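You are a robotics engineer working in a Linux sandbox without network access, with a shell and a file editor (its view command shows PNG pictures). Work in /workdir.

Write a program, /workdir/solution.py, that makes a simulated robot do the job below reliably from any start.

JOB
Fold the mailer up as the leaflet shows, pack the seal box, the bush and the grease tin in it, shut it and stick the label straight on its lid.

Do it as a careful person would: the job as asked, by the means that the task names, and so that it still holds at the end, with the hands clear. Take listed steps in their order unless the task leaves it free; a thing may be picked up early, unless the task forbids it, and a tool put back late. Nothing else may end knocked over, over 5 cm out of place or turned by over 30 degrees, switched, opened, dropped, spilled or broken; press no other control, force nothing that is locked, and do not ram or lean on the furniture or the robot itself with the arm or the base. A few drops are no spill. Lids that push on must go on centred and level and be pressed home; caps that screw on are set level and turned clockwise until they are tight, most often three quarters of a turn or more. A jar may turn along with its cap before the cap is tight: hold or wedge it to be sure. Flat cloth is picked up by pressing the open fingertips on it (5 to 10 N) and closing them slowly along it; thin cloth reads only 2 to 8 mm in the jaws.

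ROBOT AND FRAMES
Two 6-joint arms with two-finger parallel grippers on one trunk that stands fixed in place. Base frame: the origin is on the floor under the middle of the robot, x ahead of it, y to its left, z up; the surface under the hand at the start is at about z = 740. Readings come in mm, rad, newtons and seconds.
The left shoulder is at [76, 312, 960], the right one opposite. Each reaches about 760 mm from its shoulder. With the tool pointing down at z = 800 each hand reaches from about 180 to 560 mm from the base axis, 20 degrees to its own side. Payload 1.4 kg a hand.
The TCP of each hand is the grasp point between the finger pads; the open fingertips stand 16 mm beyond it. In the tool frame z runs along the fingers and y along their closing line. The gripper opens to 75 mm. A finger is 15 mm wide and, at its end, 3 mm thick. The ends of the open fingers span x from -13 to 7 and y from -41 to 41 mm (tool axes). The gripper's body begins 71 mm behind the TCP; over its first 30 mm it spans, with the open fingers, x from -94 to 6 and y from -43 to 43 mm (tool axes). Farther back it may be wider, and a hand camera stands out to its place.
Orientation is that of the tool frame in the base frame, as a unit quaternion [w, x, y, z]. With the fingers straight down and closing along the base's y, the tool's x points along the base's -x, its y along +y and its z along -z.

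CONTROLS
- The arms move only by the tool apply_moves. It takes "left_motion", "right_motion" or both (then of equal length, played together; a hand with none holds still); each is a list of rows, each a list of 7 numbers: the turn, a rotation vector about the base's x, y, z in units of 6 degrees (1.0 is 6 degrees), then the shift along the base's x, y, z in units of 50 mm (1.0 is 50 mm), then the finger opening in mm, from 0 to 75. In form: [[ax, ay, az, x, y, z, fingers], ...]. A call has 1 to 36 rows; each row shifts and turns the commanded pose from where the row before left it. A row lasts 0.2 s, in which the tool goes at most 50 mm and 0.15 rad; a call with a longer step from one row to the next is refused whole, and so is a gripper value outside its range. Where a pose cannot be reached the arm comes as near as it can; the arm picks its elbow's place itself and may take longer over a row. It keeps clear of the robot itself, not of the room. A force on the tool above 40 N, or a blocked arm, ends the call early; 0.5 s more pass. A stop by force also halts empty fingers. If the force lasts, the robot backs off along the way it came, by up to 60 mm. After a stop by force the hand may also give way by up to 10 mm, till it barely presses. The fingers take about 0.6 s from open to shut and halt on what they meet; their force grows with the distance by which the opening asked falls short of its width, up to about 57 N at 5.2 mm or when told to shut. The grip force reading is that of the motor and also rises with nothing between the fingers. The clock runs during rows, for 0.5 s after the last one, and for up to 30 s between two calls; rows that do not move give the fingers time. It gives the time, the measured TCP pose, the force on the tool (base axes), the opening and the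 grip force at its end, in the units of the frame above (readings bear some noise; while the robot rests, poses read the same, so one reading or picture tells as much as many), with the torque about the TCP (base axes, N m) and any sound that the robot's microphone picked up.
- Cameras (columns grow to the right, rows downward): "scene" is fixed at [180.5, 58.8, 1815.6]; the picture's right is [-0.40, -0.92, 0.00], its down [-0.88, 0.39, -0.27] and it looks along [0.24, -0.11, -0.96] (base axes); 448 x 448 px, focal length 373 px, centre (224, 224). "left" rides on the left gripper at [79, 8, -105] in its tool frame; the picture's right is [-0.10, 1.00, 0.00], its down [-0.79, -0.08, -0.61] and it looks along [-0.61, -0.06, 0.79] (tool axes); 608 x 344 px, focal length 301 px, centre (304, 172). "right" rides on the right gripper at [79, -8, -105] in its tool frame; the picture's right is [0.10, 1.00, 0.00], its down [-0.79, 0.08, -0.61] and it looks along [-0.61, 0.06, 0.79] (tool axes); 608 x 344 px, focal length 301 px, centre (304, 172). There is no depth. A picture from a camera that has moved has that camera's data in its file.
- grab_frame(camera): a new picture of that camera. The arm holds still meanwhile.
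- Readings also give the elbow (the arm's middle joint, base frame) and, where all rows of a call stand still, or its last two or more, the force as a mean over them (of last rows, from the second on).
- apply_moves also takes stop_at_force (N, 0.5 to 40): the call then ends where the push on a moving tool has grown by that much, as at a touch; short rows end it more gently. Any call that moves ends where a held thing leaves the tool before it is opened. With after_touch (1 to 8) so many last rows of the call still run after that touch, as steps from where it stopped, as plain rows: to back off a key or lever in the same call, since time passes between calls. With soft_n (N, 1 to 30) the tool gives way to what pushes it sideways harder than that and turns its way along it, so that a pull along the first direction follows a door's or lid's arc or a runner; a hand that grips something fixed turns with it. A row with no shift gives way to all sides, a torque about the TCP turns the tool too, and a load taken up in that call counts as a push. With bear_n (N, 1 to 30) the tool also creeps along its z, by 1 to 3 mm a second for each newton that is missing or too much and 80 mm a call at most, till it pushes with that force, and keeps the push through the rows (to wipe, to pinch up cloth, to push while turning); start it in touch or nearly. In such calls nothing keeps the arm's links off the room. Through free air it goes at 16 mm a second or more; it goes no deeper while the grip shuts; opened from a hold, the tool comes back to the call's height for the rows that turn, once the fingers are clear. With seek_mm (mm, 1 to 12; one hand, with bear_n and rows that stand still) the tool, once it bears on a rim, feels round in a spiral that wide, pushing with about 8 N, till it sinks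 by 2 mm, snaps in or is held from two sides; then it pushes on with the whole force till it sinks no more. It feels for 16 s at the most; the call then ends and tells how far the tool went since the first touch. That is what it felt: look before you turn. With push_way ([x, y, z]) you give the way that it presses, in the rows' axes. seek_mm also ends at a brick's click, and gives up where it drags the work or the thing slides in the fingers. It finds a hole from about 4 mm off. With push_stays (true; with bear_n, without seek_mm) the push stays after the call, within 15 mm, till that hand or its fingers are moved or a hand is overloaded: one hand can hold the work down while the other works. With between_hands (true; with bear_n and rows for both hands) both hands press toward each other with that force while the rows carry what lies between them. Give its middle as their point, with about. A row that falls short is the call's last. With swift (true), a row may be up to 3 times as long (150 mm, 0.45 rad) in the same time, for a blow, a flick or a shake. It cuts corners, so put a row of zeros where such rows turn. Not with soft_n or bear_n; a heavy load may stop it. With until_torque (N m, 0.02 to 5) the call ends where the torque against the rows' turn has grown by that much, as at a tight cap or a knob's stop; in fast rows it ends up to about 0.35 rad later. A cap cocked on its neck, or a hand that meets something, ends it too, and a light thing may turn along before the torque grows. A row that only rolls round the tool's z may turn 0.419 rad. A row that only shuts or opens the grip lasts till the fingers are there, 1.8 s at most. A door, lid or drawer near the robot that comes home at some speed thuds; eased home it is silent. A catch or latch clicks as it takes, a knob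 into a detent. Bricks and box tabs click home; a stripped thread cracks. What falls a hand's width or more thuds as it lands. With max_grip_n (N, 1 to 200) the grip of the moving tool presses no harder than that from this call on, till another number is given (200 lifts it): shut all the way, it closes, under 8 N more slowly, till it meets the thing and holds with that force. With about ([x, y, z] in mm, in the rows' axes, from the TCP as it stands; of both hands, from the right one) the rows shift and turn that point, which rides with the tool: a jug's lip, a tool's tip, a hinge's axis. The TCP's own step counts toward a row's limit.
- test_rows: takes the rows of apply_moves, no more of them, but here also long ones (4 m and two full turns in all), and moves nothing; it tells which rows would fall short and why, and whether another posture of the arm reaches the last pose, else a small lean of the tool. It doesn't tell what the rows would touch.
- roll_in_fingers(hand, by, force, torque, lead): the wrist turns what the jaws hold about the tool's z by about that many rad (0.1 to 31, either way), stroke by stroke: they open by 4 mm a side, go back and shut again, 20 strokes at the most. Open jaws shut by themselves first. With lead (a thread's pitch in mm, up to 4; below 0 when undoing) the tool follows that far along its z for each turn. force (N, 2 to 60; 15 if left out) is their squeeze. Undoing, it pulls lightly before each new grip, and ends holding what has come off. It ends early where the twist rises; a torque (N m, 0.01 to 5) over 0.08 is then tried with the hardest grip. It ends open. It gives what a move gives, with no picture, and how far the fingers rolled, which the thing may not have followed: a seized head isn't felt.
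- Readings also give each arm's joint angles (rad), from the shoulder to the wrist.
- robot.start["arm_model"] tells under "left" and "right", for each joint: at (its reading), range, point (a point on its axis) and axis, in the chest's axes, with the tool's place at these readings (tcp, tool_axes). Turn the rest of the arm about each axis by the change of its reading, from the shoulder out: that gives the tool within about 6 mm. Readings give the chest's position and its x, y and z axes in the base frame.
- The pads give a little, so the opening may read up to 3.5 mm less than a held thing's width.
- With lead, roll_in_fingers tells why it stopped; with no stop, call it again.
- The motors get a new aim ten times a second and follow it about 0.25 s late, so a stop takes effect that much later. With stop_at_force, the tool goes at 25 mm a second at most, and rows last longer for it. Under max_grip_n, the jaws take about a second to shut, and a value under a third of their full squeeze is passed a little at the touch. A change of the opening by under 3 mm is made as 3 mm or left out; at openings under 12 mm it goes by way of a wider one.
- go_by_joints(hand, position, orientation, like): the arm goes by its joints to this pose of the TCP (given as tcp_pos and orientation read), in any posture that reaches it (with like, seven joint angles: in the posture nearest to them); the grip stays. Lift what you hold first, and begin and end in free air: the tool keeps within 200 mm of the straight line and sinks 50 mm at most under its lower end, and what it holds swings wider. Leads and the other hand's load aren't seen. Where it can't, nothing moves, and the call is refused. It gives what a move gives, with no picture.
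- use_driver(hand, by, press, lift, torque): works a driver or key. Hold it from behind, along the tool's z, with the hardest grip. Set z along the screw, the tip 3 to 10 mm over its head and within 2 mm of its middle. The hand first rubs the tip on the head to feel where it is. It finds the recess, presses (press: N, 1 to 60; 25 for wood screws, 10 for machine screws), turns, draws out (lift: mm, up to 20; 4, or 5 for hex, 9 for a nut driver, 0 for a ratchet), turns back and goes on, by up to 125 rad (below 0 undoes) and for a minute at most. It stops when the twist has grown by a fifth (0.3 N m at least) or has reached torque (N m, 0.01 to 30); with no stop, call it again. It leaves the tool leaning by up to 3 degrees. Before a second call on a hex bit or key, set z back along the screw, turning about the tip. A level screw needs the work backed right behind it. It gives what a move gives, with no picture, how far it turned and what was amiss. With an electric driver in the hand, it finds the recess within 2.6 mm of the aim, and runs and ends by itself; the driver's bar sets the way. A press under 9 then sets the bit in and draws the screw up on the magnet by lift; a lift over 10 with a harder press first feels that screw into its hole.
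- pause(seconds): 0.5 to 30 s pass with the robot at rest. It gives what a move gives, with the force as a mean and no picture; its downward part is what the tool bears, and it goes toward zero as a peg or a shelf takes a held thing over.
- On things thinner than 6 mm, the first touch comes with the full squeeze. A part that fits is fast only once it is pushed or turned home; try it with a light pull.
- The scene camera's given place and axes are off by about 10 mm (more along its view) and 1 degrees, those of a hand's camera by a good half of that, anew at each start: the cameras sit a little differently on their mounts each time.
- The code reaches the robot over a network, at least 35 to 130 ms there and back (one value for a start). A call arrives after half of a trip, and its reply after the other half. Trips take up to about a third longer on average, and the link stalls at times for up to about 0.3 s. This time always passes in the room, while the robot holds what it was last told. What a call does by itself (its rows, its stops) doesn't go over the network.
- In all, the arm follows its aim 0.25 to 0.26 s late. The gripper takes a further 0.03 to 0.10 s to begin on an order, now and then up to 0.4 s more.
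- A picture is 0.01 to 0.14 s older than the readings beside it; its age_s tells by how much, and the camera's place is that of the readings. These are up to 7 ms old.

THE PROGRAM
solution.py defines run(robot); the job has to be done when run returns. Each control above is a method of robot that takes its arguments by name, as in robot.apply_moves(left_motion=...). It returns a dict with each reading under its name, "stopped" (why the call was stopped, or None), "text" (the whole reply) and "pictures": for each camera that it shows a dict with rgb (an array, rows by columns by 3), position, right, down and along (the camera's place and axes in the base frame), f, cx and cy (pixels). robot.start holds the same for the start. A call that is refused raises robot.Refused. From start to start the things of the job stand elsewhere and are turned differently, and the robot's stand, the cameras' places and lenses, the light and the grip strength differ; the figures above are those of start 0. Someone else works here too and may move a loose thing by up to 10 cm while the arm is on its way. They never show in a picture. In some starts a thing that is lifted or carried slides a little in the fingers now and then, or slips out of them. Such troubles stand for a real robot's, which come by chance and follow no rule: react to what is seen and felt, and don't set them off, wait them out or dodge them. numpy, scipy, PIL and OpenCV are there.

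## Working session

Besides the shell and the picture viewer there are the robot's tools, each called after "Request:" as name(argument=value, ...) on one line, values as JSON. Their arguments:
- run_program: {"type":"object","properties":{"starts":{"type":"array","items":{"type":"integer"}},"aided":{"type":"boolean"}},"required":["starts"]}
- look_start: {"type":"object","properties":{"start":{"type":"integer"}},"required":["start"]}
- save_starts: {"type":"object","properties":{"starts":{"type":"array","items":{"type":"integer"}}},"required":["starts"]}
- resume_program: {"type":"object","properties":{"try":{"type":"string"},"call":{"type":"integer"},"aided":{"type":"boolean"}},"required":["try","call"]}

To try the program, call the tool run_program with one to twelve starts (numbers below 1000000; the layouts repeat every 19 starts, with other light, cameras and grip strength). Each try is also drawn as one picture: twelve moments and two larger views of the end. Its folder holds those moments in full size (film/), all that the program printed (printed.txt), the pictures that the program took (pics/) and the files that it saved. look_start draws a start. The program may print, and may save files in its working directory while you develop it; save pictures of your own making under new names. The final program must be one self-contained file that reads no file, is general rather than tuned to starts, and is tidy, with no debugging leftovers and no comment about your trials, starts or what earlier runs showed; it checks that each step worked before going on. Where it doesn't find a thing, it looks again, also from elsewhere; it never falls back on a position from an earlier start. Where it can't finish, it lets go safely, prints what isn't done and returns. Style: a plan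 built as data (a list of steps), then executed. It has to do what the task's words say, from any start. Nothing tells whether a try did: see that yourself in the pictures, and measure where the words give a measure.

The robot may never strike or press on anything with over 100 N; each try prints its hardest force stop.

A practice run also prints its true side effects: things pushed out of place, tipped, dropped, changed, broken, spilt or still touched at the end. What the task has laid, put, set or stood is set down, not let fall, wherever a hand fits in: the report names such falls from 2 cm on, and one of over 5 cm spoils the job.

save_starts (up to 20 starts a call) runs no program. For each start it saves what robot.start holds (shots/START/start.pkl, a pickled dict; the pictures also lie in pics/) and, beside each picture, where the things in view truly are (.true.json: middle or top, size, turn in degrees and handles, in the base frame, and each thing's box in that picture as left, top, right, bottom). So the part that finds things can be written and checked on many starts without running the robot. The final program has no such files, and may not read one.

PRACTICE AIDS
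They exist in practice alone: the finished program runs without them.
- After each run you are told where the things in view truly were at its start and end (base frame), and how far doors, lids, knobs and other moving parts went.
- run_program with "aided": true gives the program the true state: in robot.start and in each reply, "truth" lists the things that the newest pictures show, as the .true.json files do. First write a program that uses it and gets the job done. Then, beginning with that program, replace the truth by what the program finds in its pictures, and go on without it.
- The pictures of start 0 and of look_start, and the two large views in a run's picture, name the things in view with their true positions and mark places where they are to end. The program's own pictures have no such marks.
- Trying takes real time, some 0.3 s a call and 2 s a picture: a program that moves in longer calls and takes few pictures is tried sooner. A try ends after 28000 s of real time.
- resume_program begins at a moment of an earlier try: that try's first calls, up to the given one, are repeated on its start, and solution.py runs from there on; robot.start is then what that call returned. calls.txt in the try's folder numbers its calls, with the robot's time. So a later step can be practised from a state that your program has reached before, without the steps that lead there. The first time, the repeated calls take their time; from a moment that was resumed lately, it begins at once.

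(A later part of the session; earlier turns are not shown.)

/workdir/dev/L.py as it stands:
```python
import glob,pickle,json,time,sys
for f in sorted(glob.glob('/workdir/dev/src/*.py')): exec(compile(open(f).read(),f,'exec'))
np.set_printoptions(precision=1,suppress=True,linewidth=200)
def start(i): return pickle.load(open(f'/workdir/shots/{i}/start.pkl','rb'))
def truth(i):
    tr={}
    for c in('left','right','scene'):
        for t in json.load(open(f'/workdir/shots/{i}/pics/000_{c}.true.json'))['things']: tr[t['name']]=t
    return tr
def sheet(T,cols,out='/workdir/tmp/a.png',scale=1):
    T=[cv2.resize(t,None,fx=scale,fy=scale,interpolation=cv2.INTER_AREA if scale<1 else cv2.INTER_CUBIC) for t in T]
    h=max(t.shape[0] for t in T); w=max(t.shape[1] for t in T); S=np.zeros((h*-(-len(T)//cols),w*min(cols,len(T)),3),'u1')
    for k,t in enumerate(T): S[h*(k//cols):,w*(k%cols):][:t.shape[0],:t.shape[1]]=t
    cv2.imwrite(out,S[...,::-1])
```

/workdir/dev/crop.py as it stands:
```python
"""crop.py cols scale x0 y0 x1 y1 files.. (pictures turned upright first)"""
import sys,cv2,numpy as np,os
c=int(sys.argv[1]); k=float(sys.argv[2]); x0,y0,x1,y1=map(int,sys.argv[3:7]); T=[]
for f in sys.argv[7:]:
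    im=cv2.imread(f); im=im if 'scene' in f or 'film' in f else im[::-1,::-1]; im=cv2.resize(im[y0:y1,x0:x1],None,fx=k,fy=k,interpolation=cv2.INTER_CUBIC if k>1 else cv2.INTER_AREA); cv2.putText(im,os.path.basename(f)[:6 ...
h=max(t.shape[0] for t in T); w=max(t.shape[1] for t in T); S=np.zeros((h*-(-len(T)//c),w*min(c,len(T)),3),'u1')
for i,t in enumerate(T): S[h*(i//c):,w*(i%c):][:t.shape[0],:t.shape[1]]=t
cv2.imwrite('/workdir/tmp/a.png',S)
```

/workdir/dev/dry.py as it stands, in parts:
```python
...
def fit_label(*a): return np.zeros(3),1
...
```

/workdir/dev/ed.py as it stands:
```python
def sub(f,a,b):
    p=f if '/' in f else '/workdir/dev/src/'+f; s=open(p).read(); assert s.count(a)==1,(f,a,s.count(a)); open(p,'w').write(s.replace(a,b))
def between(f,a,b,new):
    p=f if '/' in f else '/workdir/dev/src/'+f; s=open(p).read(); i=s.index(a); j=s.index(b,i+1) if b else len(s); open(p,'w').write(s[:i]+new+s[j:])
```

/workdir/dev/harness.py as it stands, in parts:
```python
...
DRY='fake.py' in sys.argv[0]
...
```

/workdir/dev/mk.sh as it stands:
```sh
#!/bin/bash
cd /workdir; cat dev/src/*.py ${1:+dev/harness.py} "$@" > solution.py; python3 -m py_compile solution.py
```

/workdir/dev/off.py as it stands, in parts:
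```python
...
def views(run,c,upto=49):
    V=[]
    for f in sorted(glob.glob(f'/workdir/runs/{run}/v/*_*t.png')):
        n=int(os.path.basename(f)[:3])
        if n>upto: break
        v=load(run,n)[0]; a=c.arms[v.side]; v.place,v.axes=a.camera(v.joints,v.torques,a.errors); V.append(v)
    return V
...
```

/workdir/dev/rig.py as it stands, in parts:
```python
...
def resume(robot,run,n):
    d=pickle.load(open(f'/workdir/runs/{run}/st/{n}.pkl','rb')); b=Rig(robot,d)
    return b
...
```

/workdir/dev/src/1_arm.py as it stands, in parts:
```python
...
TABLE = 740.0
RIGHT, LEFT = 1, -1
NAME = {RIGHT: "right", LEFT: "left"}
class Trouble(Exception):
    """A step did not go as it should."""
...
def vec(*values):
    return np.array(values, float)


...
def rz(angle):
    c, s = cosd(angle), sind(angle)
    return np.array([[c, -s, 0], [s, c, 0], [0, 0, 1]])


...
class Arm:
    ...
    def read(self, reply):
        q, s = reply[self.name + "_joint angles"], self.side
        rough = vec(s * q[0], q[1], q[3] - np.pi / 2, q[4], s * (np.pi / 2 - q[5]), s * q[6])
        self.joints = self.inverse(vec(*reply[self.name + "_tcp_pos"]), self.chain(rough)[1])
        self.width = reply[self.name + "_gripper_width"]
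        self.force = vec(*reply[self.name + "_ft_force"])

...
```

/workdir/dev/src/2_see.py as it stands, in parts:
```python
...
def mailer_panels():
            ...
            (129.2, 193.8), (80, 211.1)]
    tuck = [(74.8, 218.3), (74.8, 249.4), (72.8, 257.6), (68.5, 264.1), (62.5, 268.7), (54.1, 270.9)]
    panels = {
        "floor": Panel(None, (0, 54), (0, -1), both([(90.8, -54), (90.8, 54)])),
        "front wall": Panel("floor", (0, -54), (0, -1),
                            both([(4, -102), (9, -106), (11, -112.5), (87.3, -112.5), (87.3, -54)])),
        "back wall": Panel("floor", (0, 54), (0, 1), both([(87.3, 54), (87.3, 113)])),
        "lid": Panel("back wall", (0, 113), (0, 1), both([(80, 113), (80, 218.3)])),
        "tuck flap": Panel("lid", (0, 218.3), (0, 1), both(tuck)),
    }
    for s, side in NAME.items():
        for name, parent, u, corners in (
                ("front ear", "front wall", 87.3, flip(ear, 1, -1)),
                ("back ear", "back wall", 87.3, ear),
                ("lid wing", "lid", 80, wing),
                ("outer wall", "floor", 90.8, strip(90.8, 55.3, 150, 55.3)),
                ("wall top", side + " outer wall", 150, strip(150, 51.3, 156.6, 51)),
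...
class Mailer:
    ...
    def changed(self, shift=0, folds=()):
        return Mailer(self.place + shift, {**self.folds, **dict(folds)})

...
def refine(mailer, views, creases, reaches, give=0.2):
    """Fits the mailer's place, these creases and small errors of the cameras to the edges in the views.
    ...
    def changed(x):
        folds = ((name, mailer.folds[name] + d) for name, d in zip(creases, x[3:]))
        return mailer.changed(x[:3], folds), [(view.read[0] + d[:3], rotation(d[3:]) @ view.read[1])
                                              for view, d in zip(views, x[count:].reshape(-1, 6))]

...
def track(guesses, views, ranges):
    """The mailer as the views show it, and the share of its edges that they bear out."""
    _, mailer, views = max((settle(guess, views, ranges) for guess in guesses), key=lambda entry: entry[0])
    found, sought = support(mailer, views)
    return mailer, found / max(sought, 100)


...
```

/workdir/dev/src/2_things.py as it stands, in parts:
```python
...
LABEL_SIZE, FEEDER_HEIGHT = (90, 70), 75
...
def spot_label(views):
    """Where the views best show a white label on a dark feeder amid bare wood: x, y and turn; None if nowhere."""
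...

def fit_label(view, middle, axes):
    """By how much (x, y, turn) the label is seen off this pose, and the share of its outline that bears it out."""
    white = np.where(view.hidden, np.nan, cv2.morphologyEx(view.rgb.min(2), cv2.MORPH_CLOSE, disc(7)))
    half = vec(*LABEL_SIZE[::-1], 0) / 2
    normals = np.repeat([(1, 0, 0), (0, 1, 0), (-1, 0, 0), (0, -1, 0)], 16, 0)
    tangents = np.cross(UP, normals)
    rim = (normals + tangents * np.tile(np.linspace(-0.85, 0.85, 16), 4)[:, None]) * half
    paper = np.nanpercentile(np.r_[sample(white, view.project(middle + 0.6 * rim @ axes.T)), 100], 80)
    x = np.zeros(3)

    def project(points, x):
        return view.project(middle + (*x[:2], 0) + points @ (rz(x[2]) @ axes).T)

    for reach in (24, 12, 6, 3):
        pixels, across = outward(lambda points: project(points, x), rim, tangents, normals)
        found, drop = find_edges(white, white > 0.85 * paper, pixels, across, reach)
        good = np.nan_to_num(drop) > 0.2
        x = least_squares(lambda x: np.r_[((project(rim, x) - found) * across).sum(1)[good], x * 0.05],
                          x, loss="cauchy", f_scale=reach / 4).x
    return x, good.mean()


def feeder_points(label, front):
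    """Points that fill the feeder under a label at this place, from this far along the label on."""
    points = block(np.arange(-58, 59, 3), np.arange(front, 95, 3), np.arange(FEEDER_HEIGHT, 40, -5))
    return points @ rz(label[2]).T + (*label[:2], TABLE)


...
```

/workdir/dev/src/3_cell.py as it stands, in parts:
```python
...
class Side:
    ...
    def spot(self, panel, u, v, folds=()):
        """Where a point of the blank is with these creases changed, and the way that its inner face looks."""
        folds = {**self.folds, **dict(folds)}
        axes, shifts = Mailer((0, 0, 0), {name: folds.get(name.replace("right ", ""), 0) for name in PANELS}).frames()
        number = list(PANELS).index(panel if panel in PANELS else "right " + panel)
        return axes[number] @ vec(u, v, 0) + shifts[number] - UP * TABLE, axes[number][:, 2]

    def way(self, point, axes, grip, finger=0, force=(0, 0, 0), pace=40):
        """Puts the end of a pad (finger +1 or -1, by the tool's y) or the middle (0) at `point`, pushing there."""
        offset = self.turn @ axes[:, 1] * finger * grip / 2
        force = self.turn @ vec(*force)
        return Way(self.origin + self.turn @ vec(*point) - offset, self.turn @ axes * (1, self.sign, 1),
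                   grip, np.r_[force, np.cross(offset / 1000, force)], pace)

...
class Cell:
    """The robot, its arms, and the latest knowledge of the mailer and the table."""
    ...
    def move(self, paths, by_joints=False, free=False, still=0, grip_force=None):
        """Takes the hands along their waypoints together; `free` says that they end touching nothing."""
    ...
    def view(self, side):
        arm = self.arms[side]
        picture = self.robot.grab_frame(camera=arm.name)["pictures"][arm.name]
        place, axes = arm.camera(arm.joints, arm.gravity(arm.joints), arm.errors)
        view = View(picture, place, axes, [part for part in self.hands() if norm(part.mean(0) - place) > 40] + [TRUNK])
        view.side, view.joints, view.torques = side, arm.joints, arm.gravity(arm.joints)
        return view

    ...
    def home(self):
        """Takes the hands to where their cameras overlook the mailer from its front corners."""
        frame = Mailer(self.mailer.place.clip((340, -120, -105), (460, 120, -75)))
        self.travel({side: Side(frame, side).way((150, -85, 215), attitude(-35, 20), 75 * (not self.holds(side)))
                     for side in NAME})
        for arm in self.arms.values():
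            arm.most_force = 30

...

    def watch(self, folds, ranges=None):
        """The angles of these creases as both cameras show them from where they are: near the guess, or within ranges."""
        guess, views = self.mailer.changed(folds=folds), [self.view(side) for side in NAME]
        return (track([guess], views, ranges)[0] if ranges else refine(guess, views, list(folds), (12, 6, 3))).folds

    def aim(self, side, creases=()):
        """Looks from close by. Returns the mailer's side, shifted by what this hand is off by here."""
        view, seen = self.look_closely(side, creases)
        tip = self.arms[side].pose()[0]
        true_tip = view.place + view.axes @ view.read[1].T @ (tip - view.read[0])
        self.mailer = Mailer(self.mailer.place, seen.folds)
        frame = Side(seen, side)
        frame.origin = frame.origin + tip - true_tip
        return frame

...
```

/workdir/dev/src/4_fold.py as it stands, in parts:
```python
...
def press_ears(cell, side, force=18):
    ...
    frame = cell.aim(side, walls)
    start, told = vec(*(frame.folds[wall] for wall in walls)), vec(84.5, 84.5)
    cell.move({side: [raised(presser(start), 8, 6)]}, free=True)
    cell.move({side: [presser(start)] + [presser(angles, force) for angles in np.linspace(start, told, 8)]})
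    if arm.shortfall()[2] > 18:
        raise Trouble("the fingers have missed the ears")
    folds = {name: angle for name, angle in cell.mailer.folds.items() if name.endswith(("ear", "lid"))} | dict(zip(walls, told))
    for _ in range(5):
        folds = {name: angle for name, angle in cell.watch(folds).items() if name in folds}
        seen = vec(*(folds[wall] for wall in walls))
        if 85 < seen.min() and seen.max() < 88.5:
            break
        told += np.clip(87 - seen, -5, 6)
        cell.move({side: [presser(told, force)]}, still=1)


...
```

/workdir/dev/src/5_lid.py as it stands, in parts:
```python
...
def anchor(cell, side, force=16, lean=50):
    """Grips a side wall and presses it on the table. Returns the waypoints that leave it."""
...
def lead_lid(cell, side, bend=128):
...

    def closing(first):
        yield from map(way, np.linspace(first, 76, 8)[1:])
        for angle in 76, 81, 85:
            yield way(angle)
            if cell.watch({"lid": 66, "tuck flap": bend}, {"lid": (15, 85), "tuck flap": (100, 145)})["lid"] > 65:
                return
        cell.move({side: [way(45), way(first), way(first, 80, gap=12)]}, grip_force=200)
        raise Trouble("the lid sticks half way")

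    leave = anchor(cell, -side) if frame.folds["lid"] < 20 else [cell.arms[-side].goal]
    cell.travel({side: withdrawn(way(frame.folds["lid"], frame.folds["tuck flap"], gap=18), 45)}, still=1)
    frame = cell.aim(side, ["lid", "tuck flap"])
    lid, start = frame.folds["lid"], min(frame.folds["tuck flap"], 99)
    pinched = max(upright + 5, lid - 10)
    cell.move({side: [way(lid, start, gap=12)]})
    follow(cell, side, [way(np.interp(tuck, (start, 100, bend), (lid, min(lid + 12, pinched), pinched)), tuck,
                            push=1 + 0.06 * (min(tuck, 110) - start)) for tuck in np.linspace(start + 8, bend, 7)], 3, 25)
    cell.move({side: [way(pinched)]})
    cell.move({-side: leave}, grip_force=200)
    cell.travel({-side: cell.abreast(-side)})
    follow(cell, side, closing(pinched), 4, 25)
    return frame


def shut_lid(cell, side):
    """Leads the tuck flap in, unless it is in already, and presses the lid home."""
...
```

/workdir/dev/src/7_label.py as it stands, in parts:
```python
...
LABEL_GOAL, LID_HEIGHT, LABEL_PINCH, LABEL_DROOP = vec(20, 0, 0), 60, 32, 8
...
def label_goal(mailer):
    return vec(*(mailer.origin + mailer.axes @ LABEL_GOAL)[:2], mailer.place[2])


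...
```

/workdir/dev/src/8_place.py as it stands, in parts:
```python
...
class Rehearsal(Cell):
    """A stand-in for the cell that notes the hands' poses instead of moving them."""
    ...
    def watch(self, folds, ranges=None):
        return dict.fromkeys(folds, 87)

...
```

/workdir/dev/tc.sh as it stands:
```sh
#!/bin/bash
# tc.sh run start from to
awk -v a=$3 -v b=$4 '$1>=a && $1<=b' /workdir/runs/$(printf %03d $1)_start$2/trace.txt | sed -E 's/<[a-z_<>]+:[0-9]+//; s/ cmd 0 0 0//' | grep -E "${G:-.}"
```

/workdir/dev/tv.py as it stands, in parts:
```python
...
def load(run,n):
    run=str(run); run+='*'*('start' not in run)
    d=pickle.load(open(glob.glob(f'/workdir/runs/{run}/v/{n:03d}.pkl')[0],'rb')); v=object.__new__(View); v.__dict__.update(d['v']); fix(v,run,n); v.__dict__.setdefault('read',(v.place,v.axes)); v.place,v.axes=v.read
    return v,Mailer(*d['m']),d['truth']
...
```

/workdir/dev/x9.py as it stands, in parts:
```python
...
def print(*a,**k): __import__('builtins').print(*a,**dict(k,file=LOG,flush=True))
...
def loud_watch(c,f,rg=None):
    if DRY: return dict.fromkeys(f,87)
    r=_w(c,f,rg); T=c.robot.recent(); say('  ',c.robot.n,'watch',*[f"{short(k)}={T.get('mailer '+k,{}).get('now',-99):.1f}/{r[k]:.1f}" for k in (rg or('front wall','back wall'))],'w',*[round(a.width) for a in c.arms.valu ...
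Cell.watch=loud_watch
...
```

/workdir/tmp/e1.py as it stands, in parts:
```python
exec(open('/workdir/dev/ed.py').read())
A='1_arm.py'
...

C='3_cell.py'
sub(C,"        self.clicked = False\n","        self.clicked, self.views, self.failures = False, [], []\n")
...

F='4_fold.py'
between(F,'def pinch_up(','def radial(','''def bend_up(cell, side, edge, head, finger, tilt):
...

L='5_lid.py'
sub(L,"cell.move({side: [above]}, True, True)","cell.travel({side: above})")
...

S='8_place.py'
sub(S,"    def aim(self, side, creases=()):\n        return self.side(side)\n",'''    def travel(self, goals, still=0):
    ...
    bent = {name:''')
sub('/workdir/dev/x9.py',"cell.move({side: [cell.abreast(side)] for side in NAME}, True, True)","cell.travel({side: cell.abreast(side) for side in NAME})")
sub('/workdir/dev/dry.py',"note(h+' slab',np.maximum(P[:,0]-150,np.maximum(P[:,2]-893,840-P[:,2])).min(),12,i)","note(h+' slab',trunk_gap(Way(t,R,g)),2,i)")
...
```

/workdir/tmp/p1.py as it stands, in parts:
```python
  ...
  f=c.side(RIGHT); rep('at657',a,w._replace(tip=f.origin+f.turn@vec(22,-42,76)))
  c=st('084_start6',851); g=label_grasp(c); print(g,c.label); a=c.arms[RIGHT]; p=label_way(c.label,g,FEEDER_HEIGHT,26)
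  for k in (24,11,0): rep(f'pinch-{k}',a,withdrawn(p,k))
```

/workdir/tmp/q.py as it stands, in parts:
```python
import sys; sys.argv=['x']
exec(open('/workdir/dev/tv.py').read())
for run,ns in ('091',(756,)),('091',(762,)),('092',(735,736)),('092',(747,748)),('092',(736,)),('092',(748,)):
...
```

View /workdir/tmp/a.png

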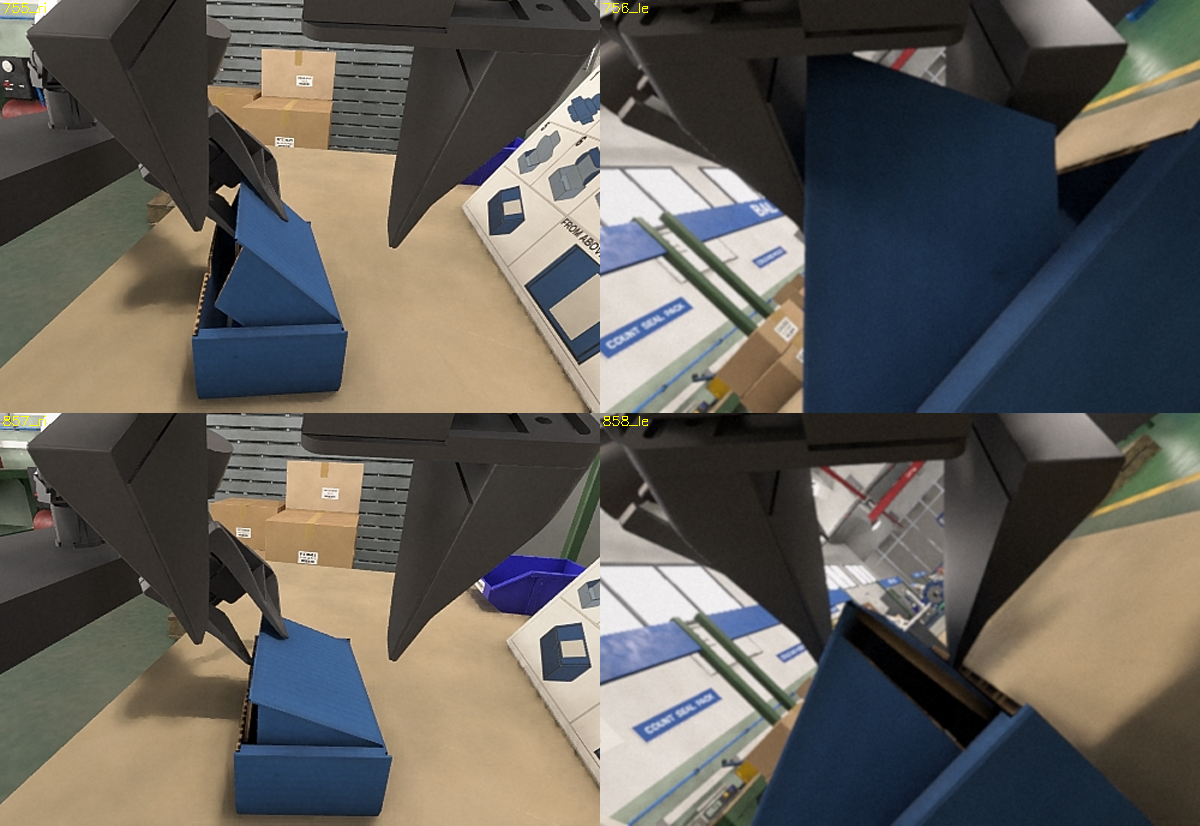

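```bash
cd /workdir; cat dev/tv.py | head -20; sed -n '/^def refine/,/^def search_place/p' dev/src/2_see.py
```

```text
"""tv.py run n1,n2 [ranges] : offline tracker test on recorded views; draws model edges"""
exec(open('/workdir/dev/L.py').read())
def fix(v,run,n):
    if v.rgb is None: v.rgb=cv2.imread(glob.glob(f'/workdir/runs/{run}/v/{n:03d}_*.png')[0])[...,::-1].copy(); v.hidden=np.unpackbits(v.hidden).reshape(v.rgb.shape[:2])>0
def load(run,n):
    run=str(run); run+='*'*('start' not in run)
    d=pickle.load(open(glob.glob(f'/workdir/runs/{run}/v/{n:03d}.pkl')[0],'rb')); v=object.__new__(View); v.__dict__.update(d['v']); fix(v,run,n); v.__dict__.setdefault('read',(v.place,v.axes)); v.place,v.axes=v.read
    return v,Mailer(*d['m']),d['truth']
def draw(m,v,k=2):
    im=cv2.resize(v.rgb,None,fx=k,fy=k,interpolation=cv2.INTER_CUBIC); n,f,p,a=m.edges(v); found,drop=find_edges(*v.blueness,p,a,2)
    for q,d in zip(p,drop):
        if np.isfinite(d): cv2.circle(im,tuple(int(x) for x in (q+.5)*k),1,(0,255,0) if d>.55 else (255,0,0),-1)
    return im[::-1,::-1].copy()
def short(n): return ''.join(w[0] for w in n.split())
def report(m,T):
    t=T.get('mailer'); return (m.place-(*t['centre'][:2],t['yaw']) if t else m.place),{short(k):(round(a),round(T.get('mailer '+k,{}).get('now',-99))) for k,a in m.folds.items() if abs(a)>3 or abs(T.get('mailer '+k,{}).get('now',0))>3}
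if __name__=='__main__' and len(sys.argv)>2:
    L=[load(sys.argv[1],int(n)) for n in sys.argv[2].split(',')]; V=[l[0] for l in L]; T={}
    for l in L: T.update(l[2])
    t=time.time(); m,sh=track(L[0][1],V,eval(sys.argv[3]) if len(sys.argv)>3 else {},(30,30,10)); print(*report(m,T),round(sh,2),round(time.time()-t,1),[(v.place-v.read[0],turn_of(v.axes@v.read[1].T)) for v in V]); sheet([draw(m,v) for v in V],1)
def refine(mailer, views, creases, reaches, give=0.2):
    """Fits the mailer's place, these creases and small errors of the cameras to the edges in the views.

    `give` is the weight, in px per mm, that keeps the place where it was. The views take their new poses.
    """
    count = 3 + len(creases)
    weights = np.r_[np.full(3, give), np.full(len(creases), 0.3), np.tile((1, 1, 1, 4, 4, 4), len(views))]

    def changed(x):
        folds = ((name, mailer.folds[name] + d) for name, d in zip(creases, x[3:]))
        return mailer.changed(x[:3], folds), [(view.read[0] + d[:3], rotation(d[3:]) @ view.read[1])
                                              for view, d in zip(views, x[count:].reshape(-1, 6))]

    x = np.concatenate([np.zeros(count)] + [np.r_[view.place - view.read[0], turn_of(view.axes @ view.read[1].T)]
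                                            for view in views])
    fitted = mailer
    for reach in reaches:
        matches = [match_edges(fitted, view, reach)[0] for view in views]
        scale = max(reach / 4, 0.8)

        def misfit(x):
            trial, poses = changed(x)
            gaps = np.concatenate([((view.project(trial.points(numbers, flat), *pose) - found) * across).sum(1)
                                   for view, pose, (numbers, flat, found, across) in zip(views, poses, matches)])
            return np.r_[np.sign(gaps) * np.sqrt(np.log1p((gaps / scale) ** 2)) * min(scale, 1), x * weights]

        x = least_squares(misfit, x, max_nfev=8).x
        fitted, poses = changed(x)
        for view, pose in zip(views, poses):
            view.place, view.axes = pose
    return fitted


def carried_by(*creases):
    """The numbers of the panels that turn with these creases."""
    family = list(creases)
    for name, panel in PANELS.items():
        family += [name] * (panel.parent in family)
    return [list(PANELS).index(name) for name in family]


def surprise(mailer, guess):
    """What it counts against a mailer that its creases are not as guessed, in border points."""
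    return 2 * sum(np.log1p(((angle - guess.folds[name]) / 6) ** 2) for name, angle in mailer.folds.items())


def climb(guess, views, ranges):
    """Shifts a guess and turns its creases, in ever smaller steps, for as long as it covers the card better."""
    def merit(trial):
        return cover(trial, views) / PIXELS_PER_POINT - surprise(trial, guess)

    best, mailer = merit(guess), guess
    for size, creases in ((16, ()), (8, ()), (4, ()), (4, ranges), (2, ranges), (1, ranges)):
        moves = [(sign * size * shift, (), 0) for shift in np.diag((1, 1, 0.4)) for sign in (1, -1)]
        moves += [(0, [name], 1.5 * sign * size) for name in creases for sign in (1, -1)]
        before = None
        while best != before:
            before = best
            for shift, names, turn in moves:
                trial = mailer.changed(shift, {name: np.clip(mailer.folds[name] + turn, *ranges[name]) for name in names})
                best, mailer = max((best, mailer), (merit(trial), trial), key=lambda entry: entry[0])
    return mailer


def likeness(mailer, guess, views, only=slice(None)):
    return support(mailer, views, 2, only) @ (1, -0.65) + cover(mailer, views) / PIXELS_PER_POINT - surprise(mailer, guess)


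def scan_crease(mailer, guess, views, crease, low, high):
    """Tries a crease over its range and keeps the angle that the views bear out best."""
    only = np.isin(BORDER_PANEL, carried_by(crease))
    trials = [mailer.changed(folds={crease: angle}) for angle in np.arange(low, high + 1, 2.0)]
    return max(trials, key=lambda trial: likeness(trial, guess, views, only))


def settle(guess, views, ranges):
    """Fits a guess at the mailer to the views. Returns its likeness, the mailer and the views with their new poses.

    The creases named in `ranges` may be anywhere within them, and other bent ones may have sprung back a little.
    """
    views, fast = [copy(view) for view in views], {name: a for side in guess.walled for name, a in rolled_in(side).items()}
    fast.update({f"{name} lid wing": 90 for name in NAME.values() if guess.folds["lid"] > 72})
    bent = {name: (min(a, 0.75 * a) - 6, max(a, 0.75 * a) + 6) for name, a in guess.folds.items() if abs(a) > 3}
    ranges = {name: ranges.get(name) or bent[name] for name in PANELS
              if name in {**bent, **ranges} and name not in fast and not name.endswith("top")}
    guess = guess.changed(folds=fast)
    mailer = refine(climb(guess, views, ranges), views, list(ranges), (6, 3))
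    for name, limits in ranges.items():
        mailer = scan_crease(mailer, guess, views, name, *limits)
    mailer = refine(mailer, views, list(ranges), (4, 3))
    mailer = mailer.changed(folds={name: np.clip(mailer.folds[name], *limits) for name, limits in ranges.items()})
    return likeness(mailer, guess, views), mailer, views


def track(guesses, views, ranges):
    """The mailer as the views show it, and the share of its edges that they bear out."""
    _, mailer, views = max((settle(guess, views, ranges) for guess in guesses), key=lambda entry: entry[0])
    found, sought = support(mailer, views)
    return mailer, found / max(sought, 100)


def locate_camera(mailer, view):
    """The camera's pose from the blank's outline, with a weight matrix for it; None if it won't fit."""
    place, axes, x = view.place, view.axes, np.zeros(6)
    for reach in (36, 24, 14, 8, 4, 3):
        (numbers, flat, found, across), count = match_edges(mailer, view, reach)
        if len(found) < 40:
            return None
        points = mailer.points(numbers, flat)

        def misfit(x):
            pixels = view.project(points, place + x[:3], rotation(x[3:] / 3.5) @ axes)
            return np.r_[((pixels - found) * across).sum(1), x * reach / 150]

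        fit = least_squares(misfit, x, loss="cauchy", f_scale=reach / 5)
        x = fit.x
        view.place, view.axes = place + x[:3], rotation(x[3:] / 3.5) @ axes
    if np.median(np.abs(fit.fun[:-6])) > 0.45 or len(found) < 0.7 * count:
        return None
    spread = np.linalg.inv(fit.jac.T @ fit.jac) * 0.3 ** 2 + np.eye(6) * 0.6 ** 2
    return np.linalg.cholesky(np.linalg.inv(spread)).T


def locate_fingers(arm, views):
    """Points on the open fingertips' outline (tool axes), their pixels and the outline's normals."""
    tint = np.mean([np.abs(view.rgb[..., 2].astype(float) - view.rgb[..., 0]) for view in views], 0)
    grey = np.median(tint[:110]) - tint
    inside = (grey > 0.5 * np.median(grey[230:270, 150:190])).astype(float)
    corners = np.array([(7, 7, -5), (7, 3, 16), (7, 0, 16), (-7, 0, 16), (-19, 0, 0)]) + (0, arm.width / 2, 0)
    rows = [(mirror * (a + (b - a) * k), mirror * unit(b - a), mirror * vec(*normal))
            for mirror in (vec(1, 1, 1), vec(1, -1, 1))
            for a, b, normal, shares in zip(corners, corners[1:], [(0, 1, 0), (0, 0, 1), (0, -1, 0), (0, -1, 0)],
                                            [np.linspace(0.1, 0.85, 6), (0.4, 0.5, 0.6), (0.3, 0.5, 0.7), (0.3, 0.6)])
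            for k in shares]
    points, tangents, normals = map(np.array, zip(*rows))
    x = np.zeros(6)

    def project(points, x):
        return views[0].project(points, *arm.mount(np.r_[np.zeros(12), x * ERROR_SPREAD[12:]]))

    for reach in (28, 20, 12, 6, 3, 3):
        pixels, across = outward(lambda p: project(p, x), points, tangents, normals)
        found, drop = find_edges(grey, inside, pixels, across, reach)
        good = np.nan_to_num(drop) > 0.35
        x = least_squares(lambda x: np.r_[((project(points, x) - found) * across).sum(1)[good], x * 0.5],
                          x, loss="soft_l1", f_scale=reach / 4).x
    return points[good], found[good], across[good]
```

```bash
cd /workdir; cat > tmp/w1.py <<'E'
import sys; sys.argv=['x']
exec(open('/workdir/dev/tv.py').read())
np.set_printoptions(suppress=True,precision=1)
def tp(T):
    for k in ('mailer','mailer right outer wall'):
        if k in T: return k[-4:],T[k]['centre'][:2],T[k].get('yaw')
for ref,ns in ((None,(755,758,761)),(787,(816,819,822)),(832,(857,))):
    if ref: print('ref',tp(load('093_start2',ref)[2]))
    for n in ns:
        L=[load('093_start2',k) for k in (n,n+1)]; T={**L[0][2],**L[1][2]}; m0=L[0][1]
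        for V in ([L[0][0],L[1][0]],[L[0][0]]):
            m,sh=track([m0.changed(folds={'lid':66,'tuck flap':128})],V,{"lid": (15, 85), "tuck flap": (100, 145)})
            print(n,len(V),m0.place,'d',m.place-m0.place,round(m.folds['lid']),T['mailer lid']['now'],round(sh,2),tp(T))
E
python3 tmp/w1.py; grep -E ' (728|7[12][0-9]) at' runs/084_start2/log.txt | tail -1; grep '^off' runs/084_start2/log.txt
```

```text
755 2 [453.4  35.4 -78.8] d [-9.  -5.4  2. ] 48 45.5 0.81 ('iler', [433.0, 40.0], -77.0)
755 1 [453.4  35.4 -78.8] d [ -6.4 -10.2   2.3] 51 45.5 0.77 ('iler', [433.0, 40.0], -77.0)
758 2 [453.4  35.4 -78.8] d [-7.1 -8.8  2.7] 50 46.8 0.76 ('iler', [435.0, 38.0], -77.0)
758 1 [453.4  35.4 -78.8] d [ -4.6 -11.9   2.3] 52 46.8 0.8 ('iler', [435.0, 38.0], -77.0)
761 2 [453.4  35.4 -78.8] d [ -2.7 -11.8   2.6] 49 46.3 0.76 ('iler', [439.0, 35.0], -77.0)
761 1 [453.4  35.4 -78.8] d [ -1.6 -14.7   2. ] 61 46.3 0.8 ('iler', [439.0, 35.0], -77.0)
ref ('iler', [443.0, 87.0], -77.0)
816 2 [457.1  79.1 -78.7] d [-3.2 -1.4  7.4] 47 45.3 0.79 ('iler', [441.0, 86.0], -70.0)
816 1 [457.1  79.1 -78.7] d [-0.6 -5.4  7.3] 64 45.3 0.88 ('iler', [441.0, 86.0], -70.0)
819 2 [457.1  79.1 -78.7] d [ 1.2 -1.8  7.2] 49 43.9 0.78 ('iler', [445.0, 83.0], -70.0)
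819 1 [457.1  79.1 -78.7] d [ 3.2 -6.8  7.1] 60 43.9 0.88 ('iler', [445.0, 83.0], -70.0)
822 2 [457.1  79.1 -78.7] d [ 7.5 -0.6  6.5] 46 43.3 0.59 ('iler', [450.0, 81.0], -70.0)
822 1 [457.1  79.1 -78.7] d [ 8.3 -8.2  6.6] 61 43.3 0.89 ('iler', [450.0, 81.0], -70.0)
ref ('iler', [414.0, 100.0], -74.0)
857 2 [427.9  93.1 -74.9] d [ 30.7 -16.8  -4.1] 71 67.8 0.67 ('iler', [445.0, 100.0], -78.0)
857 1 [427.9  93.1 -74.9] d [32.  -5.  -4.1] 70 67.8 0.85 ('iler', [445.0, 100.0], -78.0)
   728 at [441  43 -78] err [-0.8 -1.3  0.3] share 0.9 l=-99/-11 tf=68/73 
off [15.  -6.1 -1.1]
```

```bash
cd /workdir; ls -d runs/08[5-9]* runs/09*; for d in runs/08[5-9]_start2 runs/09[0-2]_start2; do echo $d; grep -v "^  *[0-9]* r at" $d/log.txt | cut -c1-150 | tail -22 | head -19; done 2>/dev/null | tail -42; dev/tc.sh 93 2 838 860 | cut -c1-120
```

```text
runs/085_start13
runs/086_start13
runs/087_start13
runs/088_start13
runs/089_start13
runs/090_start13
runs/091_start2
runs/092_start18
runs/093_start2
runs/08[5-9]_start2
runs/091_start2
   aim l [-4.1 -0.8 -0.3] -0.1
   745 detour r 1 shut_lid 0.1
748 l [-35  29 140] w 40 l=4.6 tf=123.1 rlw=91.1 llw=86.0 g 2 F [-1 -4 -3] [441  43 741 -77   0]
750 l [-35  13 127] w 40 l=18.2 tf=128.3 rlw=91.1 llw=86.0 g 1 F [ 1  0 -3] [441  43 741 -77   0]
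752 l [-34   2 117] w 40 fw=89.6 l=27.2 tf=131.7 rlw=91.1 llw=86.0 g 2 F [ 1 -3 -4] [441  43 741 -77   0]
754 l [-34  -7 105] w 40 fw=89.6 l=38.5 tf=132.2 rlw=91.1 llw=87.2 g 2 F [ 1 -1 -4] [441  43 741 -77   0]
756 l [-34 -14  94] w 40 fw=89.6 l=48.1 tf=132.3 rlw=91.1 llw=87.9 g 2 F [ 0 -1 -4] [441  43 741 -77   0]
758 l [-34 -15  88] w 40 fw=89.6 l=53.8 tf=132.9 rlw=91.1 llw=88.0 g 2 F [-1  0 -4] [441  43 741 -77   0]
760 l [-34 -17  83] w 40 fw=89.6 l=57.3 tf=132.7 rlw=91.1 llw=88.1 g 4 F [ 2  2 -5] [441  43 741 -77   0]
762 l [-35 -16  83] w 40 fw=89.6 l=57.4 tf=132.7 rlw=91.1 llw=88.1 g 3 F [ 0  2 -3] [441  43 741 -77   0]
764 l [-35 -31  88] w 62 fw=89.5 l=60.3 tf=105.1 rlw=91.1 llw=88.2 g 1 F [-1 -3 -2] [438  44 741 -77   0]
766 l [-38 -42  57] w 62 fw=89.2 l=91.3 tf=88.3 llw=89.0 g 1 F [  1   2 -13] [438  44 741 -77   0]
768 l [-38 -44 123] w 62 fw=89.2 l=91.3 tf=88.3 llw=89.0 g 0 F [0 0 2] [438  44 741 -77   0]
838 lead_lid:24 L at -24 17 168 err 0 1 -2 F 0 0 0 w 69 g 0
839 follow:4 L at -27 19 151 err -3 -2 -4 cmd 0 0 -1 F -1 0 0 w 66 g 0
840 follow:4 L at -25 23 148 err -1 -3 -2 cmd 0 0 -1 F -1 2 0 w 66 g 0
841 follow:4 L at -25 27 145 err 0 -5 -2 cmd 0 0 -1 F 0 1 -1 w 69 g 1
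842 follow:4 L at -24 29 141 err 0 -5 1 cmd 0 0 -1 F 0 4 -2 w 66 g 1
843 follow:4 L at -24 30 140 err 1 -1 3 cmd 1 1 -1 F 1 1 -2 w 58 g 0
844 follow:4 L at -22 30 136 err 2 0 2 cmd 1 1 -1 F 1 1 -1 w 47 g 1
845 follow:4 L at -22 30 134 err 2 0 4 cmd 0 1 -1 F 1 1 -1 w 41 g 0
846 lead_lid:27 L at -22 29 134 err 2 -1 4 F -1 1 0 w 41 g 0
847 lead_lid:28 R at 149 -85 213 err -1 1 -2 F -2 3 1 w 72 g 0
848 travel:2 R at 163 -2 181 err -2 -2 1 F 1 4 1 w 72 g 0
849 follow:4 L at -23 19 130 err 1 0 5 F -1 0 -2 w 41 g 0
850 follow:4 L at -24 10 122 err 0 0 4 cmd 0 0 -1 F 0 -1 -2 w 41 g 0
851 follow:4 L at -24 2 111 err 0 1 2 cmd 1 0 -2 F 0 -1 -2 w 41 g 0
852 follow:4 L at -24 -5 101 err 0 1 1 cmd 1 0 -2 F -1 0 -2 w 41 g 0
853 follow:4 L at -24 -8 94 err 0 3 4 cmd 1 0 -2 F 0 0 -4 w 41 g 1
854 follow:4 L at -19 -8 91 err 5 7 13 cmd 1 0 -3 F -1 0 -3 w 41 g 2
855 follow:4 L at -18 -9 78 err 6 6 12 cmd 1 0 -4 F 0 0 -4 w 42 g 0
856 follow:4 L at -18 -8 78 err 6 7 12 cmd 1 0 -4 F 2 3 -5 w 42 g 0
859 shut_lid:12 L at -29 -46 69 err -6 -10 -10 cmd 0 -1 -3 F 0 1 -2 w 60 g 0
860 shut_lid:13 L at -24 -40 56 err -1 0 -6 cmd 0 0 -12 F -1 1 -12 w 60 g 1
```

```bash
cd /workdir; python3 - <<'E'
exec(open('/workdir/dev/ed.py').read())
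between('3_cell.py','    def watch(self','    def aim(self','''    def watch(self, folds, ranges=None):
        """The mailer as both cameras show it from where they are, with these creases near the guess or within ranges."""
        guess, views = self.mailer.changed(folds=folds), [self.view(side) for side in NAME]
        return track([guess], views, ranges)[0] if ranges else refine(guess, views, list(folds), (12, 6, 3))

''')
sub('4_fold.py','cell.watch(folds).items()','cell.watch(folds).folds.items()')
sub('8_place.py','        return dict.fromkeys(folds, 87)','        return self.mailer.changed(folds={name: angle + 2.5 for name, angle in folds.items()})')
between('5_lid.py','    def closing(first):','    leave = anchor(cell, -side) if','''    def leading(lid):
        return way(lid)._replace(load=np.r_[2.5 * frame.turn @ frame.spot("lid", 0, 180, {"lid": lid})[1], 0, 0, 0])

    def closing(first):
        lid, origin, back = first, frame.origin, frame.turn[:, 1]
        for end in first + 6, 71, 75, 79:
            yield from map(leading, [*np.arange(lid + 8, end - 3, 8), end, end])
            seen = cell.watch({"lid": end - 4, "tuck flap": bend}, {"lid": (first - 15, end + 10), "tuck flap": (95, 145)})
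            lid, frame.origin = seen.folds["lid"], origin + back * ((seen.origin - cell.mailer.origin) @ back)
            if lid > 65:
                return
        cell.move({side: [way(45), way(first), way(first, 80, gap=12)]}, grip_force=200)
        raise Trouble("the lid sticks half way")

''')
s=open('/workdir/dev/x9.py').read()
s=s.replace("if DRY: return dict.fromkeys(f,87)","if DRY: return Rehearsal.watch(c,f)").replace("{r[k]:.1f}","{r.folds[k]:.1f}").replace("'w',*[round(a.width) for a in c.arms.values()])","'w',*[round(a.width) for a in c.arms.values()],r.place-c.mailer.place)")
open('/workdir/dev/x9.py','w').write(s)
E
cat dev/ed.py; cat > dev/x10.py <<'E'
@guard
def run(robot):
    c=resume(robot,84,728,2); c.home()
    watch(c,['lid','tuck flap','right lid wing','left lid wing'],(0,))
    shut_lid(c,LEFT); Cell.move=traced2
E
dev/mk.sh dev/x9.py;  OMP_NUM_THREADS=1 FAST=1 N=4 dev/dryall.sh 6 4; dev/mk.sh dev/x9.py dev/x10.py
```

```text
def sub(f,a,b):
    p=f if '/' in f else '/workdir/dev/src/'+f; s=open(p).read(); assert s.count(a)==1,(f,a,s.count(a)); open(p,'w').write(s.replace(a,b))
def between(f,a,b,new):
    p=f if '/' in f else '/workdir/dev/src/'+f; s=open(p).read(); i=s.index(a); j=s.index(b,i+1) if b else len(s); open(p,'w').write(s[:i]+new+s[j:])
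6 slides 6 aside 3 == call 529 t=1005 stick the label on ok rooms 46 31 43 29 28 29 41 29 43 29 29 36 27 55 95 95 81 23 42 31 27 49
4 slides 3 aside 1 == call 472 t=920 stick the label on ok rooms 41 49 22 19 18 33 32 43 28 24 46 31 54 56 64 82 59 26 21 43 29 34
```

```bash
cd /workdir; sed -i 's/follow(cell, side, closing(pinched), 4, 25)/follow(cell, side, closing(pinched), 6.5, 25)/' dev/src/5_lid.py; dev/mk.sh dev/x9.py dev/x10.py; cat > tmp/w2.py <<'E'
import sys; sys.argv=['x']
exec(open('/workdir/dev/tv.py').read())
np.set_printoptions(suppress=True,precision=1)
for run in ('093_start2','084_start4','084_start9','084_start11','084_start18','074_start16','074_start17'):
    log=open(f'/workdir/runs/{run}/log.txt').read(); n0=int(re.findall(r'== call (\d+) t=\d+ shut the lid ok',log)[-1])
    for f in sorted(glob.glob(f'/workdir/runs/{run}/v/*_left.png')):
        n=int(os.path.basename(f).split('_')[0])
        if n<=n0 or os.path.exists(f'/workdir/runs/{run}/v/{n-1:03d}_right.png'): continue
        v,m,T=load(run,n); l=T.get('label'); lid=T.get('mailer lid')
        if not l or not lid: print(run,n,'none'); continue
        seen=refine(m,[v],(),(24,12,6,3)); g=label_goal(seen); off,share=fit_label(v,vec(*g[:2],TABLE+LID_HEIGHT),seen.axes)
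        print(run,n,'true',(vec(*l['centre'])-lid['centre'])@m.axes,l.get('yaw'),{k:x for k,x in l.items() if k in('tilt','size')},'cam',((v.place-m.origin)@m.axes).round(),'dm',seen.place-m.place,'off',np.r_[off[:2],0]@m.axes,round(off[2],1),round(share,2))
E
python3 tmp/w2.py; cd runs/093_start2/v; python3 /workdir/dev/crop.py 3 0.9 60 0 560 344 881_left.png 903_left.png 923_left.png
```

```text
Traceback (most recent call last):
  File "/workdir/tmp/w2.py", line 7, in <module>
    n=int(os.path.basename(f).split('_')[0])
          ^^
NameError: name 'os' is not defined. Did you forget to import 'os'?
```

View /workdir/tmp/a.png

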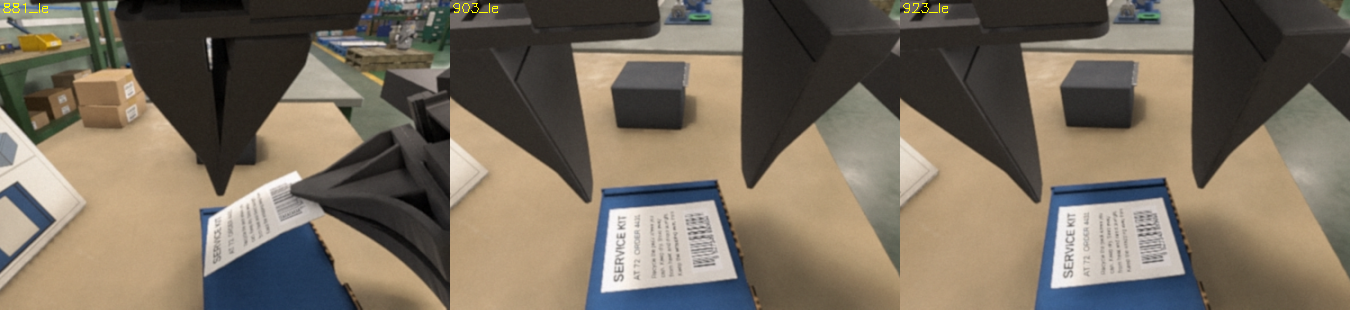

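```bash
cd /workdir; sed -i '1s/import sys/import sys,os/' tmp/w2.py; python3 tmp/w2.py
```

```text
093_start2 881 true [19.2  9.4 48. ] -82.0 {'size': [70.0, 90.0, 0.0], 'tilt': 33} cam [-142.   45.  245.] dm [ 3.5 -3.  -0.7] off [24.   2.3  0. ] -5.6 0.33
093_start2 903 true [29.4 -0.9  2. ] -77.0 {'size': [70.0, 90.0, 0.0], 'tilt': 1} cam [-96.   4. 240.] dm [ 2.5 -3.4 -0.6] off [ 8.6 -0.4  0. ] 0.6 0.48
093_start2 923 true [29.4 -0.9  2. ] -77.0 {'size': [70.0, 90.0, 0.0], 'tilt': 1} cam [-99.   5. 241.] dm [ 3.4 -3.2 -0.3] off [ 8.4 -0.3  0. ] 0.5 0.86
084_start4 653 true [22.7  5.5 34. ] -74.0 {'size': [70.0, 90.0, 0.0], 'tilt': 20} cam [-151.   43.  249.] dm [ 3.4 -0.8  0.1] off [30.9  3.9  0. ] -0.5 0.41
084_start4 671 true [24. -0.  3.] -75.0 {'size': [70.0, 90.0, 0.0], 'tilt': 2} cam [-108.    4.  246.] dm [ 5.  -2.5 -0. ] off [0.7 0.5 0. ] -1.2 1.0
084_start9 763 true [22.9  4.2 31. ] -76.0 {'size': [70.0, 90.0, 0.0], 'tilt': 19} cam [-140.   47.  247.] dm [ 3.  -2.9 -0.4] off [26.5  1.   0. ] -0.7 0.41
084_start9 785 true [27.7  3.   3. ] -76.0 {'size': [70.0, 90.0, 0.0], 'tilt': 3} cam [-93.  10. 241.] dm [ 2.1 -3.6 -0.1] off [4.4 2.4 0. ] -1.8 0.97
084_start11 742 true [20.2  5.  34. ] -66.0 {'size': [70.0, 90.0, 0.0], 'tilt': 29} cam [-161.   47.  247.] dm [ 3.6 -2.5 -0.3] off [26.   0.8  0. ] 2.2 0.39
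084_start11 764 true [29.5  1.4  1. ] -68.0 {'size': [70.0, 90.0, 0.0], 'tilt': 2} cam [-116.    8.  247.] dm [ 4.4 -0.5  0.1] off [6.7 0.1 0. ] -0.7 1.0
084_start18 791 true [18.7  5.2 37. ] -50.0 {'size': [70.0, 90.0, 0.0], 'tilt': 25} cam [-164.   47.  256.] dm [ 6.5 -6.4 -0.8] off [26.2  1.2  0. ] 0.7 0.36
084_start18 813 true [28.4 -0.5  2. ] -51.0 {'size': [70.0, 90.0, 0.0], 'tilt': 2} cam [-118.    8.  252.] dm [ 3.3 -2.3 -0.7] off [ 6.5 -1.1  0. ] -2.3 0.98
074_start16 734 true [ 381.7 -174.6   17. ] -109.0 {'size': [70.0, 90.0, 0.0], 'tilt': 0} cam [-109.    9.  241.] dm [ 2.5 -2.3 -0.1] off [20.8 -3.6  0. ] -1.2 0.06
074_start16 747 true [18.9  5.5 41. ] -78.0 {'size': [70.0, 90.0, 0.0], 'tilt': 23} cam [-152.   45.  244.] dm [-0.7  1.   0.1] off [32.7  4.1  0. ] -3.4 0.34
074_start16 770 true [22.1  1.6  2. ] -72.0 {'size': [70.0, 90.0, 0.0], 'tilt': 3} cam [-108.    9.  243.] dm [ 2.4 -4.3 -0.2] off [-1.   1.8  0. ] 2.9 0.97
074_start17 801 true [22.2 11.4 42. ] -75.0 {'size': [70.0, 90.0, 0.0], 'tilt': 34} cam [-152.   47.  248.] dm [ 0.1 -4.1 -0.2] off [23.6  4.7  0. ] 2.8 0.3
074_start17 824 true [27.5  0.1  2. ] -78.0 {'size': [70.0, 90.0, 0.0], 'tilt': 3} cam [-106.    9.  244.] dm [ 2.8 -2.8 -0.3] off [ 3.9 -0.5  0. ] -1.0 0.91
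```

```bash
cd /workdir; cat > tmp/w3.py <<'E'
import sys,os; sys.argv=['x']
exec(open('/workdir/dev/tv.py').read())
np.set_printoptions(suppress=True,precision=1)
src=open('/workdir/dev/src/2_things.py').read(); src=src[src.index('def fit_label'):src.index('def feeder_points')]
F={}
for th in (0.85,0.78,0.7): exec(src.replace('0.85 * paper',f'{th} * paper')); F[th]=fit_label
for run in ('093_start2','084_start4','084_start6','084_start9','084_start11','084_start18','074_start16','074_start17'):
    log=open(f'/workdir/runs/{run}/log.txt').read(); n0=int(re.findall(r'== call (\d+) t=\d+ shut the lid ok',log)[-1]); k=0
    for f in sorted(glob.glob(f'/workdir/runs/{run}/v/*_*t.png'),key=lambda f:int(os.path.basename(f).split('_')[0])):
        n=int(os.path.basename(f).split('_')[0])
        if n<=n0 or os.path.exists(f'/workdir/runs/{run}/v/{n-1:03d}_right.png') or os.path.exists(f'/workdir/runs/{run}/v/{n+1:03d}_left.png'): continue
        v,m,T=load(run,n); l=T.get('label'); lid=T.get('mailer lid')
        if not l: continue
        if 'right' in f:
            p=spot_label([v]); k+=1
            if p is None or k>1: continue
            print(run,n,'feeder',*[(p+o-(*l['centre'][:2],l['yaw']),round(float(s),2)) for th in F for o,s in [F[th](v,vec(*p[:2],TABLE+FEEDER_HEIGHT),rz(p[2]))]])
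        elif l['tilt']<5:
            seen=refine(m,[v],(),(24,12,6,3)); g=label_goal(seen)
            print(run,n,'lid',*[(o,round(float(s),2)) for th in F for o,s in [F[th](v,vec(*g[:2],TABLE+LID_HEIGHT),seen.axes)]])
E
python3 tmp/w3.py | sed 's/array//g'
```

```text
093_start2 872 feeder (([  3. , -11.2,  -0.7]), 0.91) (([  3. , -11. ,  -0.8]), 0.98) (([  3. , -11. ,  -0.8]), 0.98)
093_start2 903 lid (([ 1.3, -8.6,  0.6]), 0.48) (([ 0.6, -6.5,  0.3]), 1.0) (([ 0.6, -6.5,  0.3]), 1.0)
093_start2 923 lid (([ 1.4, -8.3,  0.5]), 0.86) (([ 0.9, -6.4,  0.2]), 1.0) (([ 0.9, -6.4,  0.2]), 1.0)
084_start4 644 feeder (([ 9. , 12. ,  0.8]), 0.95) (([ 9. , 12. ,  0.8]), 0.95) (([ 9. , 12. ,  0.8]), 0.95)
084_start4 671 lid (([ 0.7, -0.5, -1.2]), 1.0) (([ 0.7, -0.5, -1.2]), 1.0) (([ 0.7, -0.5, -1.2]), 1.0)
084_start6 855 feeder (([-0.6,  6.1,  1. ]), 0.97) (([-0.6,  6.1,  1. ]), 0.98) (([-0.6,  6.1,  1. ]), 0.98)
084_start6 872 lid (([ 14.8, -15. ,   0.3]), 0.11) (([ 14.7, -15. ,   0.3]), 0.11) (([ 14.8, -15.1,   0.2]), 0.09)
084_start6 893 lid (([ 14.8, -15.2,   0.5]), 0.11) (([ 14.9, -15.4,   0.4]), 0.09) (([ 14.5, -15. ,   1. ]), 0.09)
084_start6 914 lid (([ 15.7, -17.3,   0.3]), 0.14) (([ 15.7, -17.5,  -0.2]), 0.12) (([ 15.7, -17.5,  -0.2]), 0.12)
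084_start6 984 lid (([ 16.7, -14.3,   0.5]), 0.14) (([ 8.2, -9.2, 14.8]), 0.06) (([ 8.2, -9.2, 14.8]), 0.06)
084_start6 1003 lid (([ 17. , -14.2,   0.1]), 0.11) (([ 17. , -14.2,   0.1]), 0.11) (([ 17. , -14.2,   0.1]), 0.11)
084_start6 1024 lid (([8.8, 3.2, 0.7]), 0.03) (([8.8, 3.2, 0.7]), 0.03) (([8.8, 3.2, 0.7]), 0.03)
084_start9 754 feeder (([-11.4,  -8.5,  -0.4]), 0.98) (([-11.4,  -8.5,  -0.4]), 0.98) (([-11.4,  -8.5,  -0.4]), 0.98)
084_start9 785 lid (([ 3.4, -3.7, -1.8]), 0.97) (([ 3.4, -3.7, -1.8]), 1.0) (([ 3.4, -3.7, -1.8]), 1.0)
084_start11 733 feeder (([-10.7,  -6.9,  -0.9]), 0.98) (([-10.7,  -6.9,  -0.9]), 0.98) (([-10.7,  -6.9,  -0.9]), 0.98)
084_start11 764 lid (([ 2.6, -6.2, -0.7]), 1.0) (([ 2.6, -6.2, -0.7]), 1.0) (([ 2.6, -6.2, -0.7]), 1.0)
084_start18 782 feeder (([-6. , -3.7, -0.5]), 0.94) (([-6. , -3.7, -0.5]), 0.94) (([-6. , -3.7, -0.5]), 0.94)
084_start18 813 lid (([ 3.4, -5.7, -2.3]), 0.98) (([ 3.4, -5.7, -2.3]), 1.0) (([ 3.4, -5.7, -2.3]), 1.0)
074_start16 720 feeder (([ 6.3, -5.3,  0.3]), 0.94) (([ 6.3, -5.3,  0.3]), 0.94) (([ 6.3, -5.3,  0.3]), 0.94)
074_start16 734 lid (([  1.7, -21.1,  -1.2]), 0.06) (([  3.1, -20.7,  -1. ]), 0.08) (([  3.1, -20.7,  -1. ]), 0.08)
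074_start16 770 lid (([1.5, 1.4, 2.9]), 0.97) (([1.5, 1.5, 2.9]), 1.0) (([1.5, 1.5, 2.9]), 1.0)
074_start17 792 feeder (([-13.5, -16.2,  -2.4]), 0.98) (([-13.5, -16.2,  -2.4]), 0.98) (([-13.5, -16.2,  -2.4]), 0.98)
074_start17 824 lid (([ 0.2, -4. , -1. ]), 0.91) (([ 0.2, -4. , -1. ]), 1.0) (([ 0.2, -4. , -1. ]), 1.0)
```

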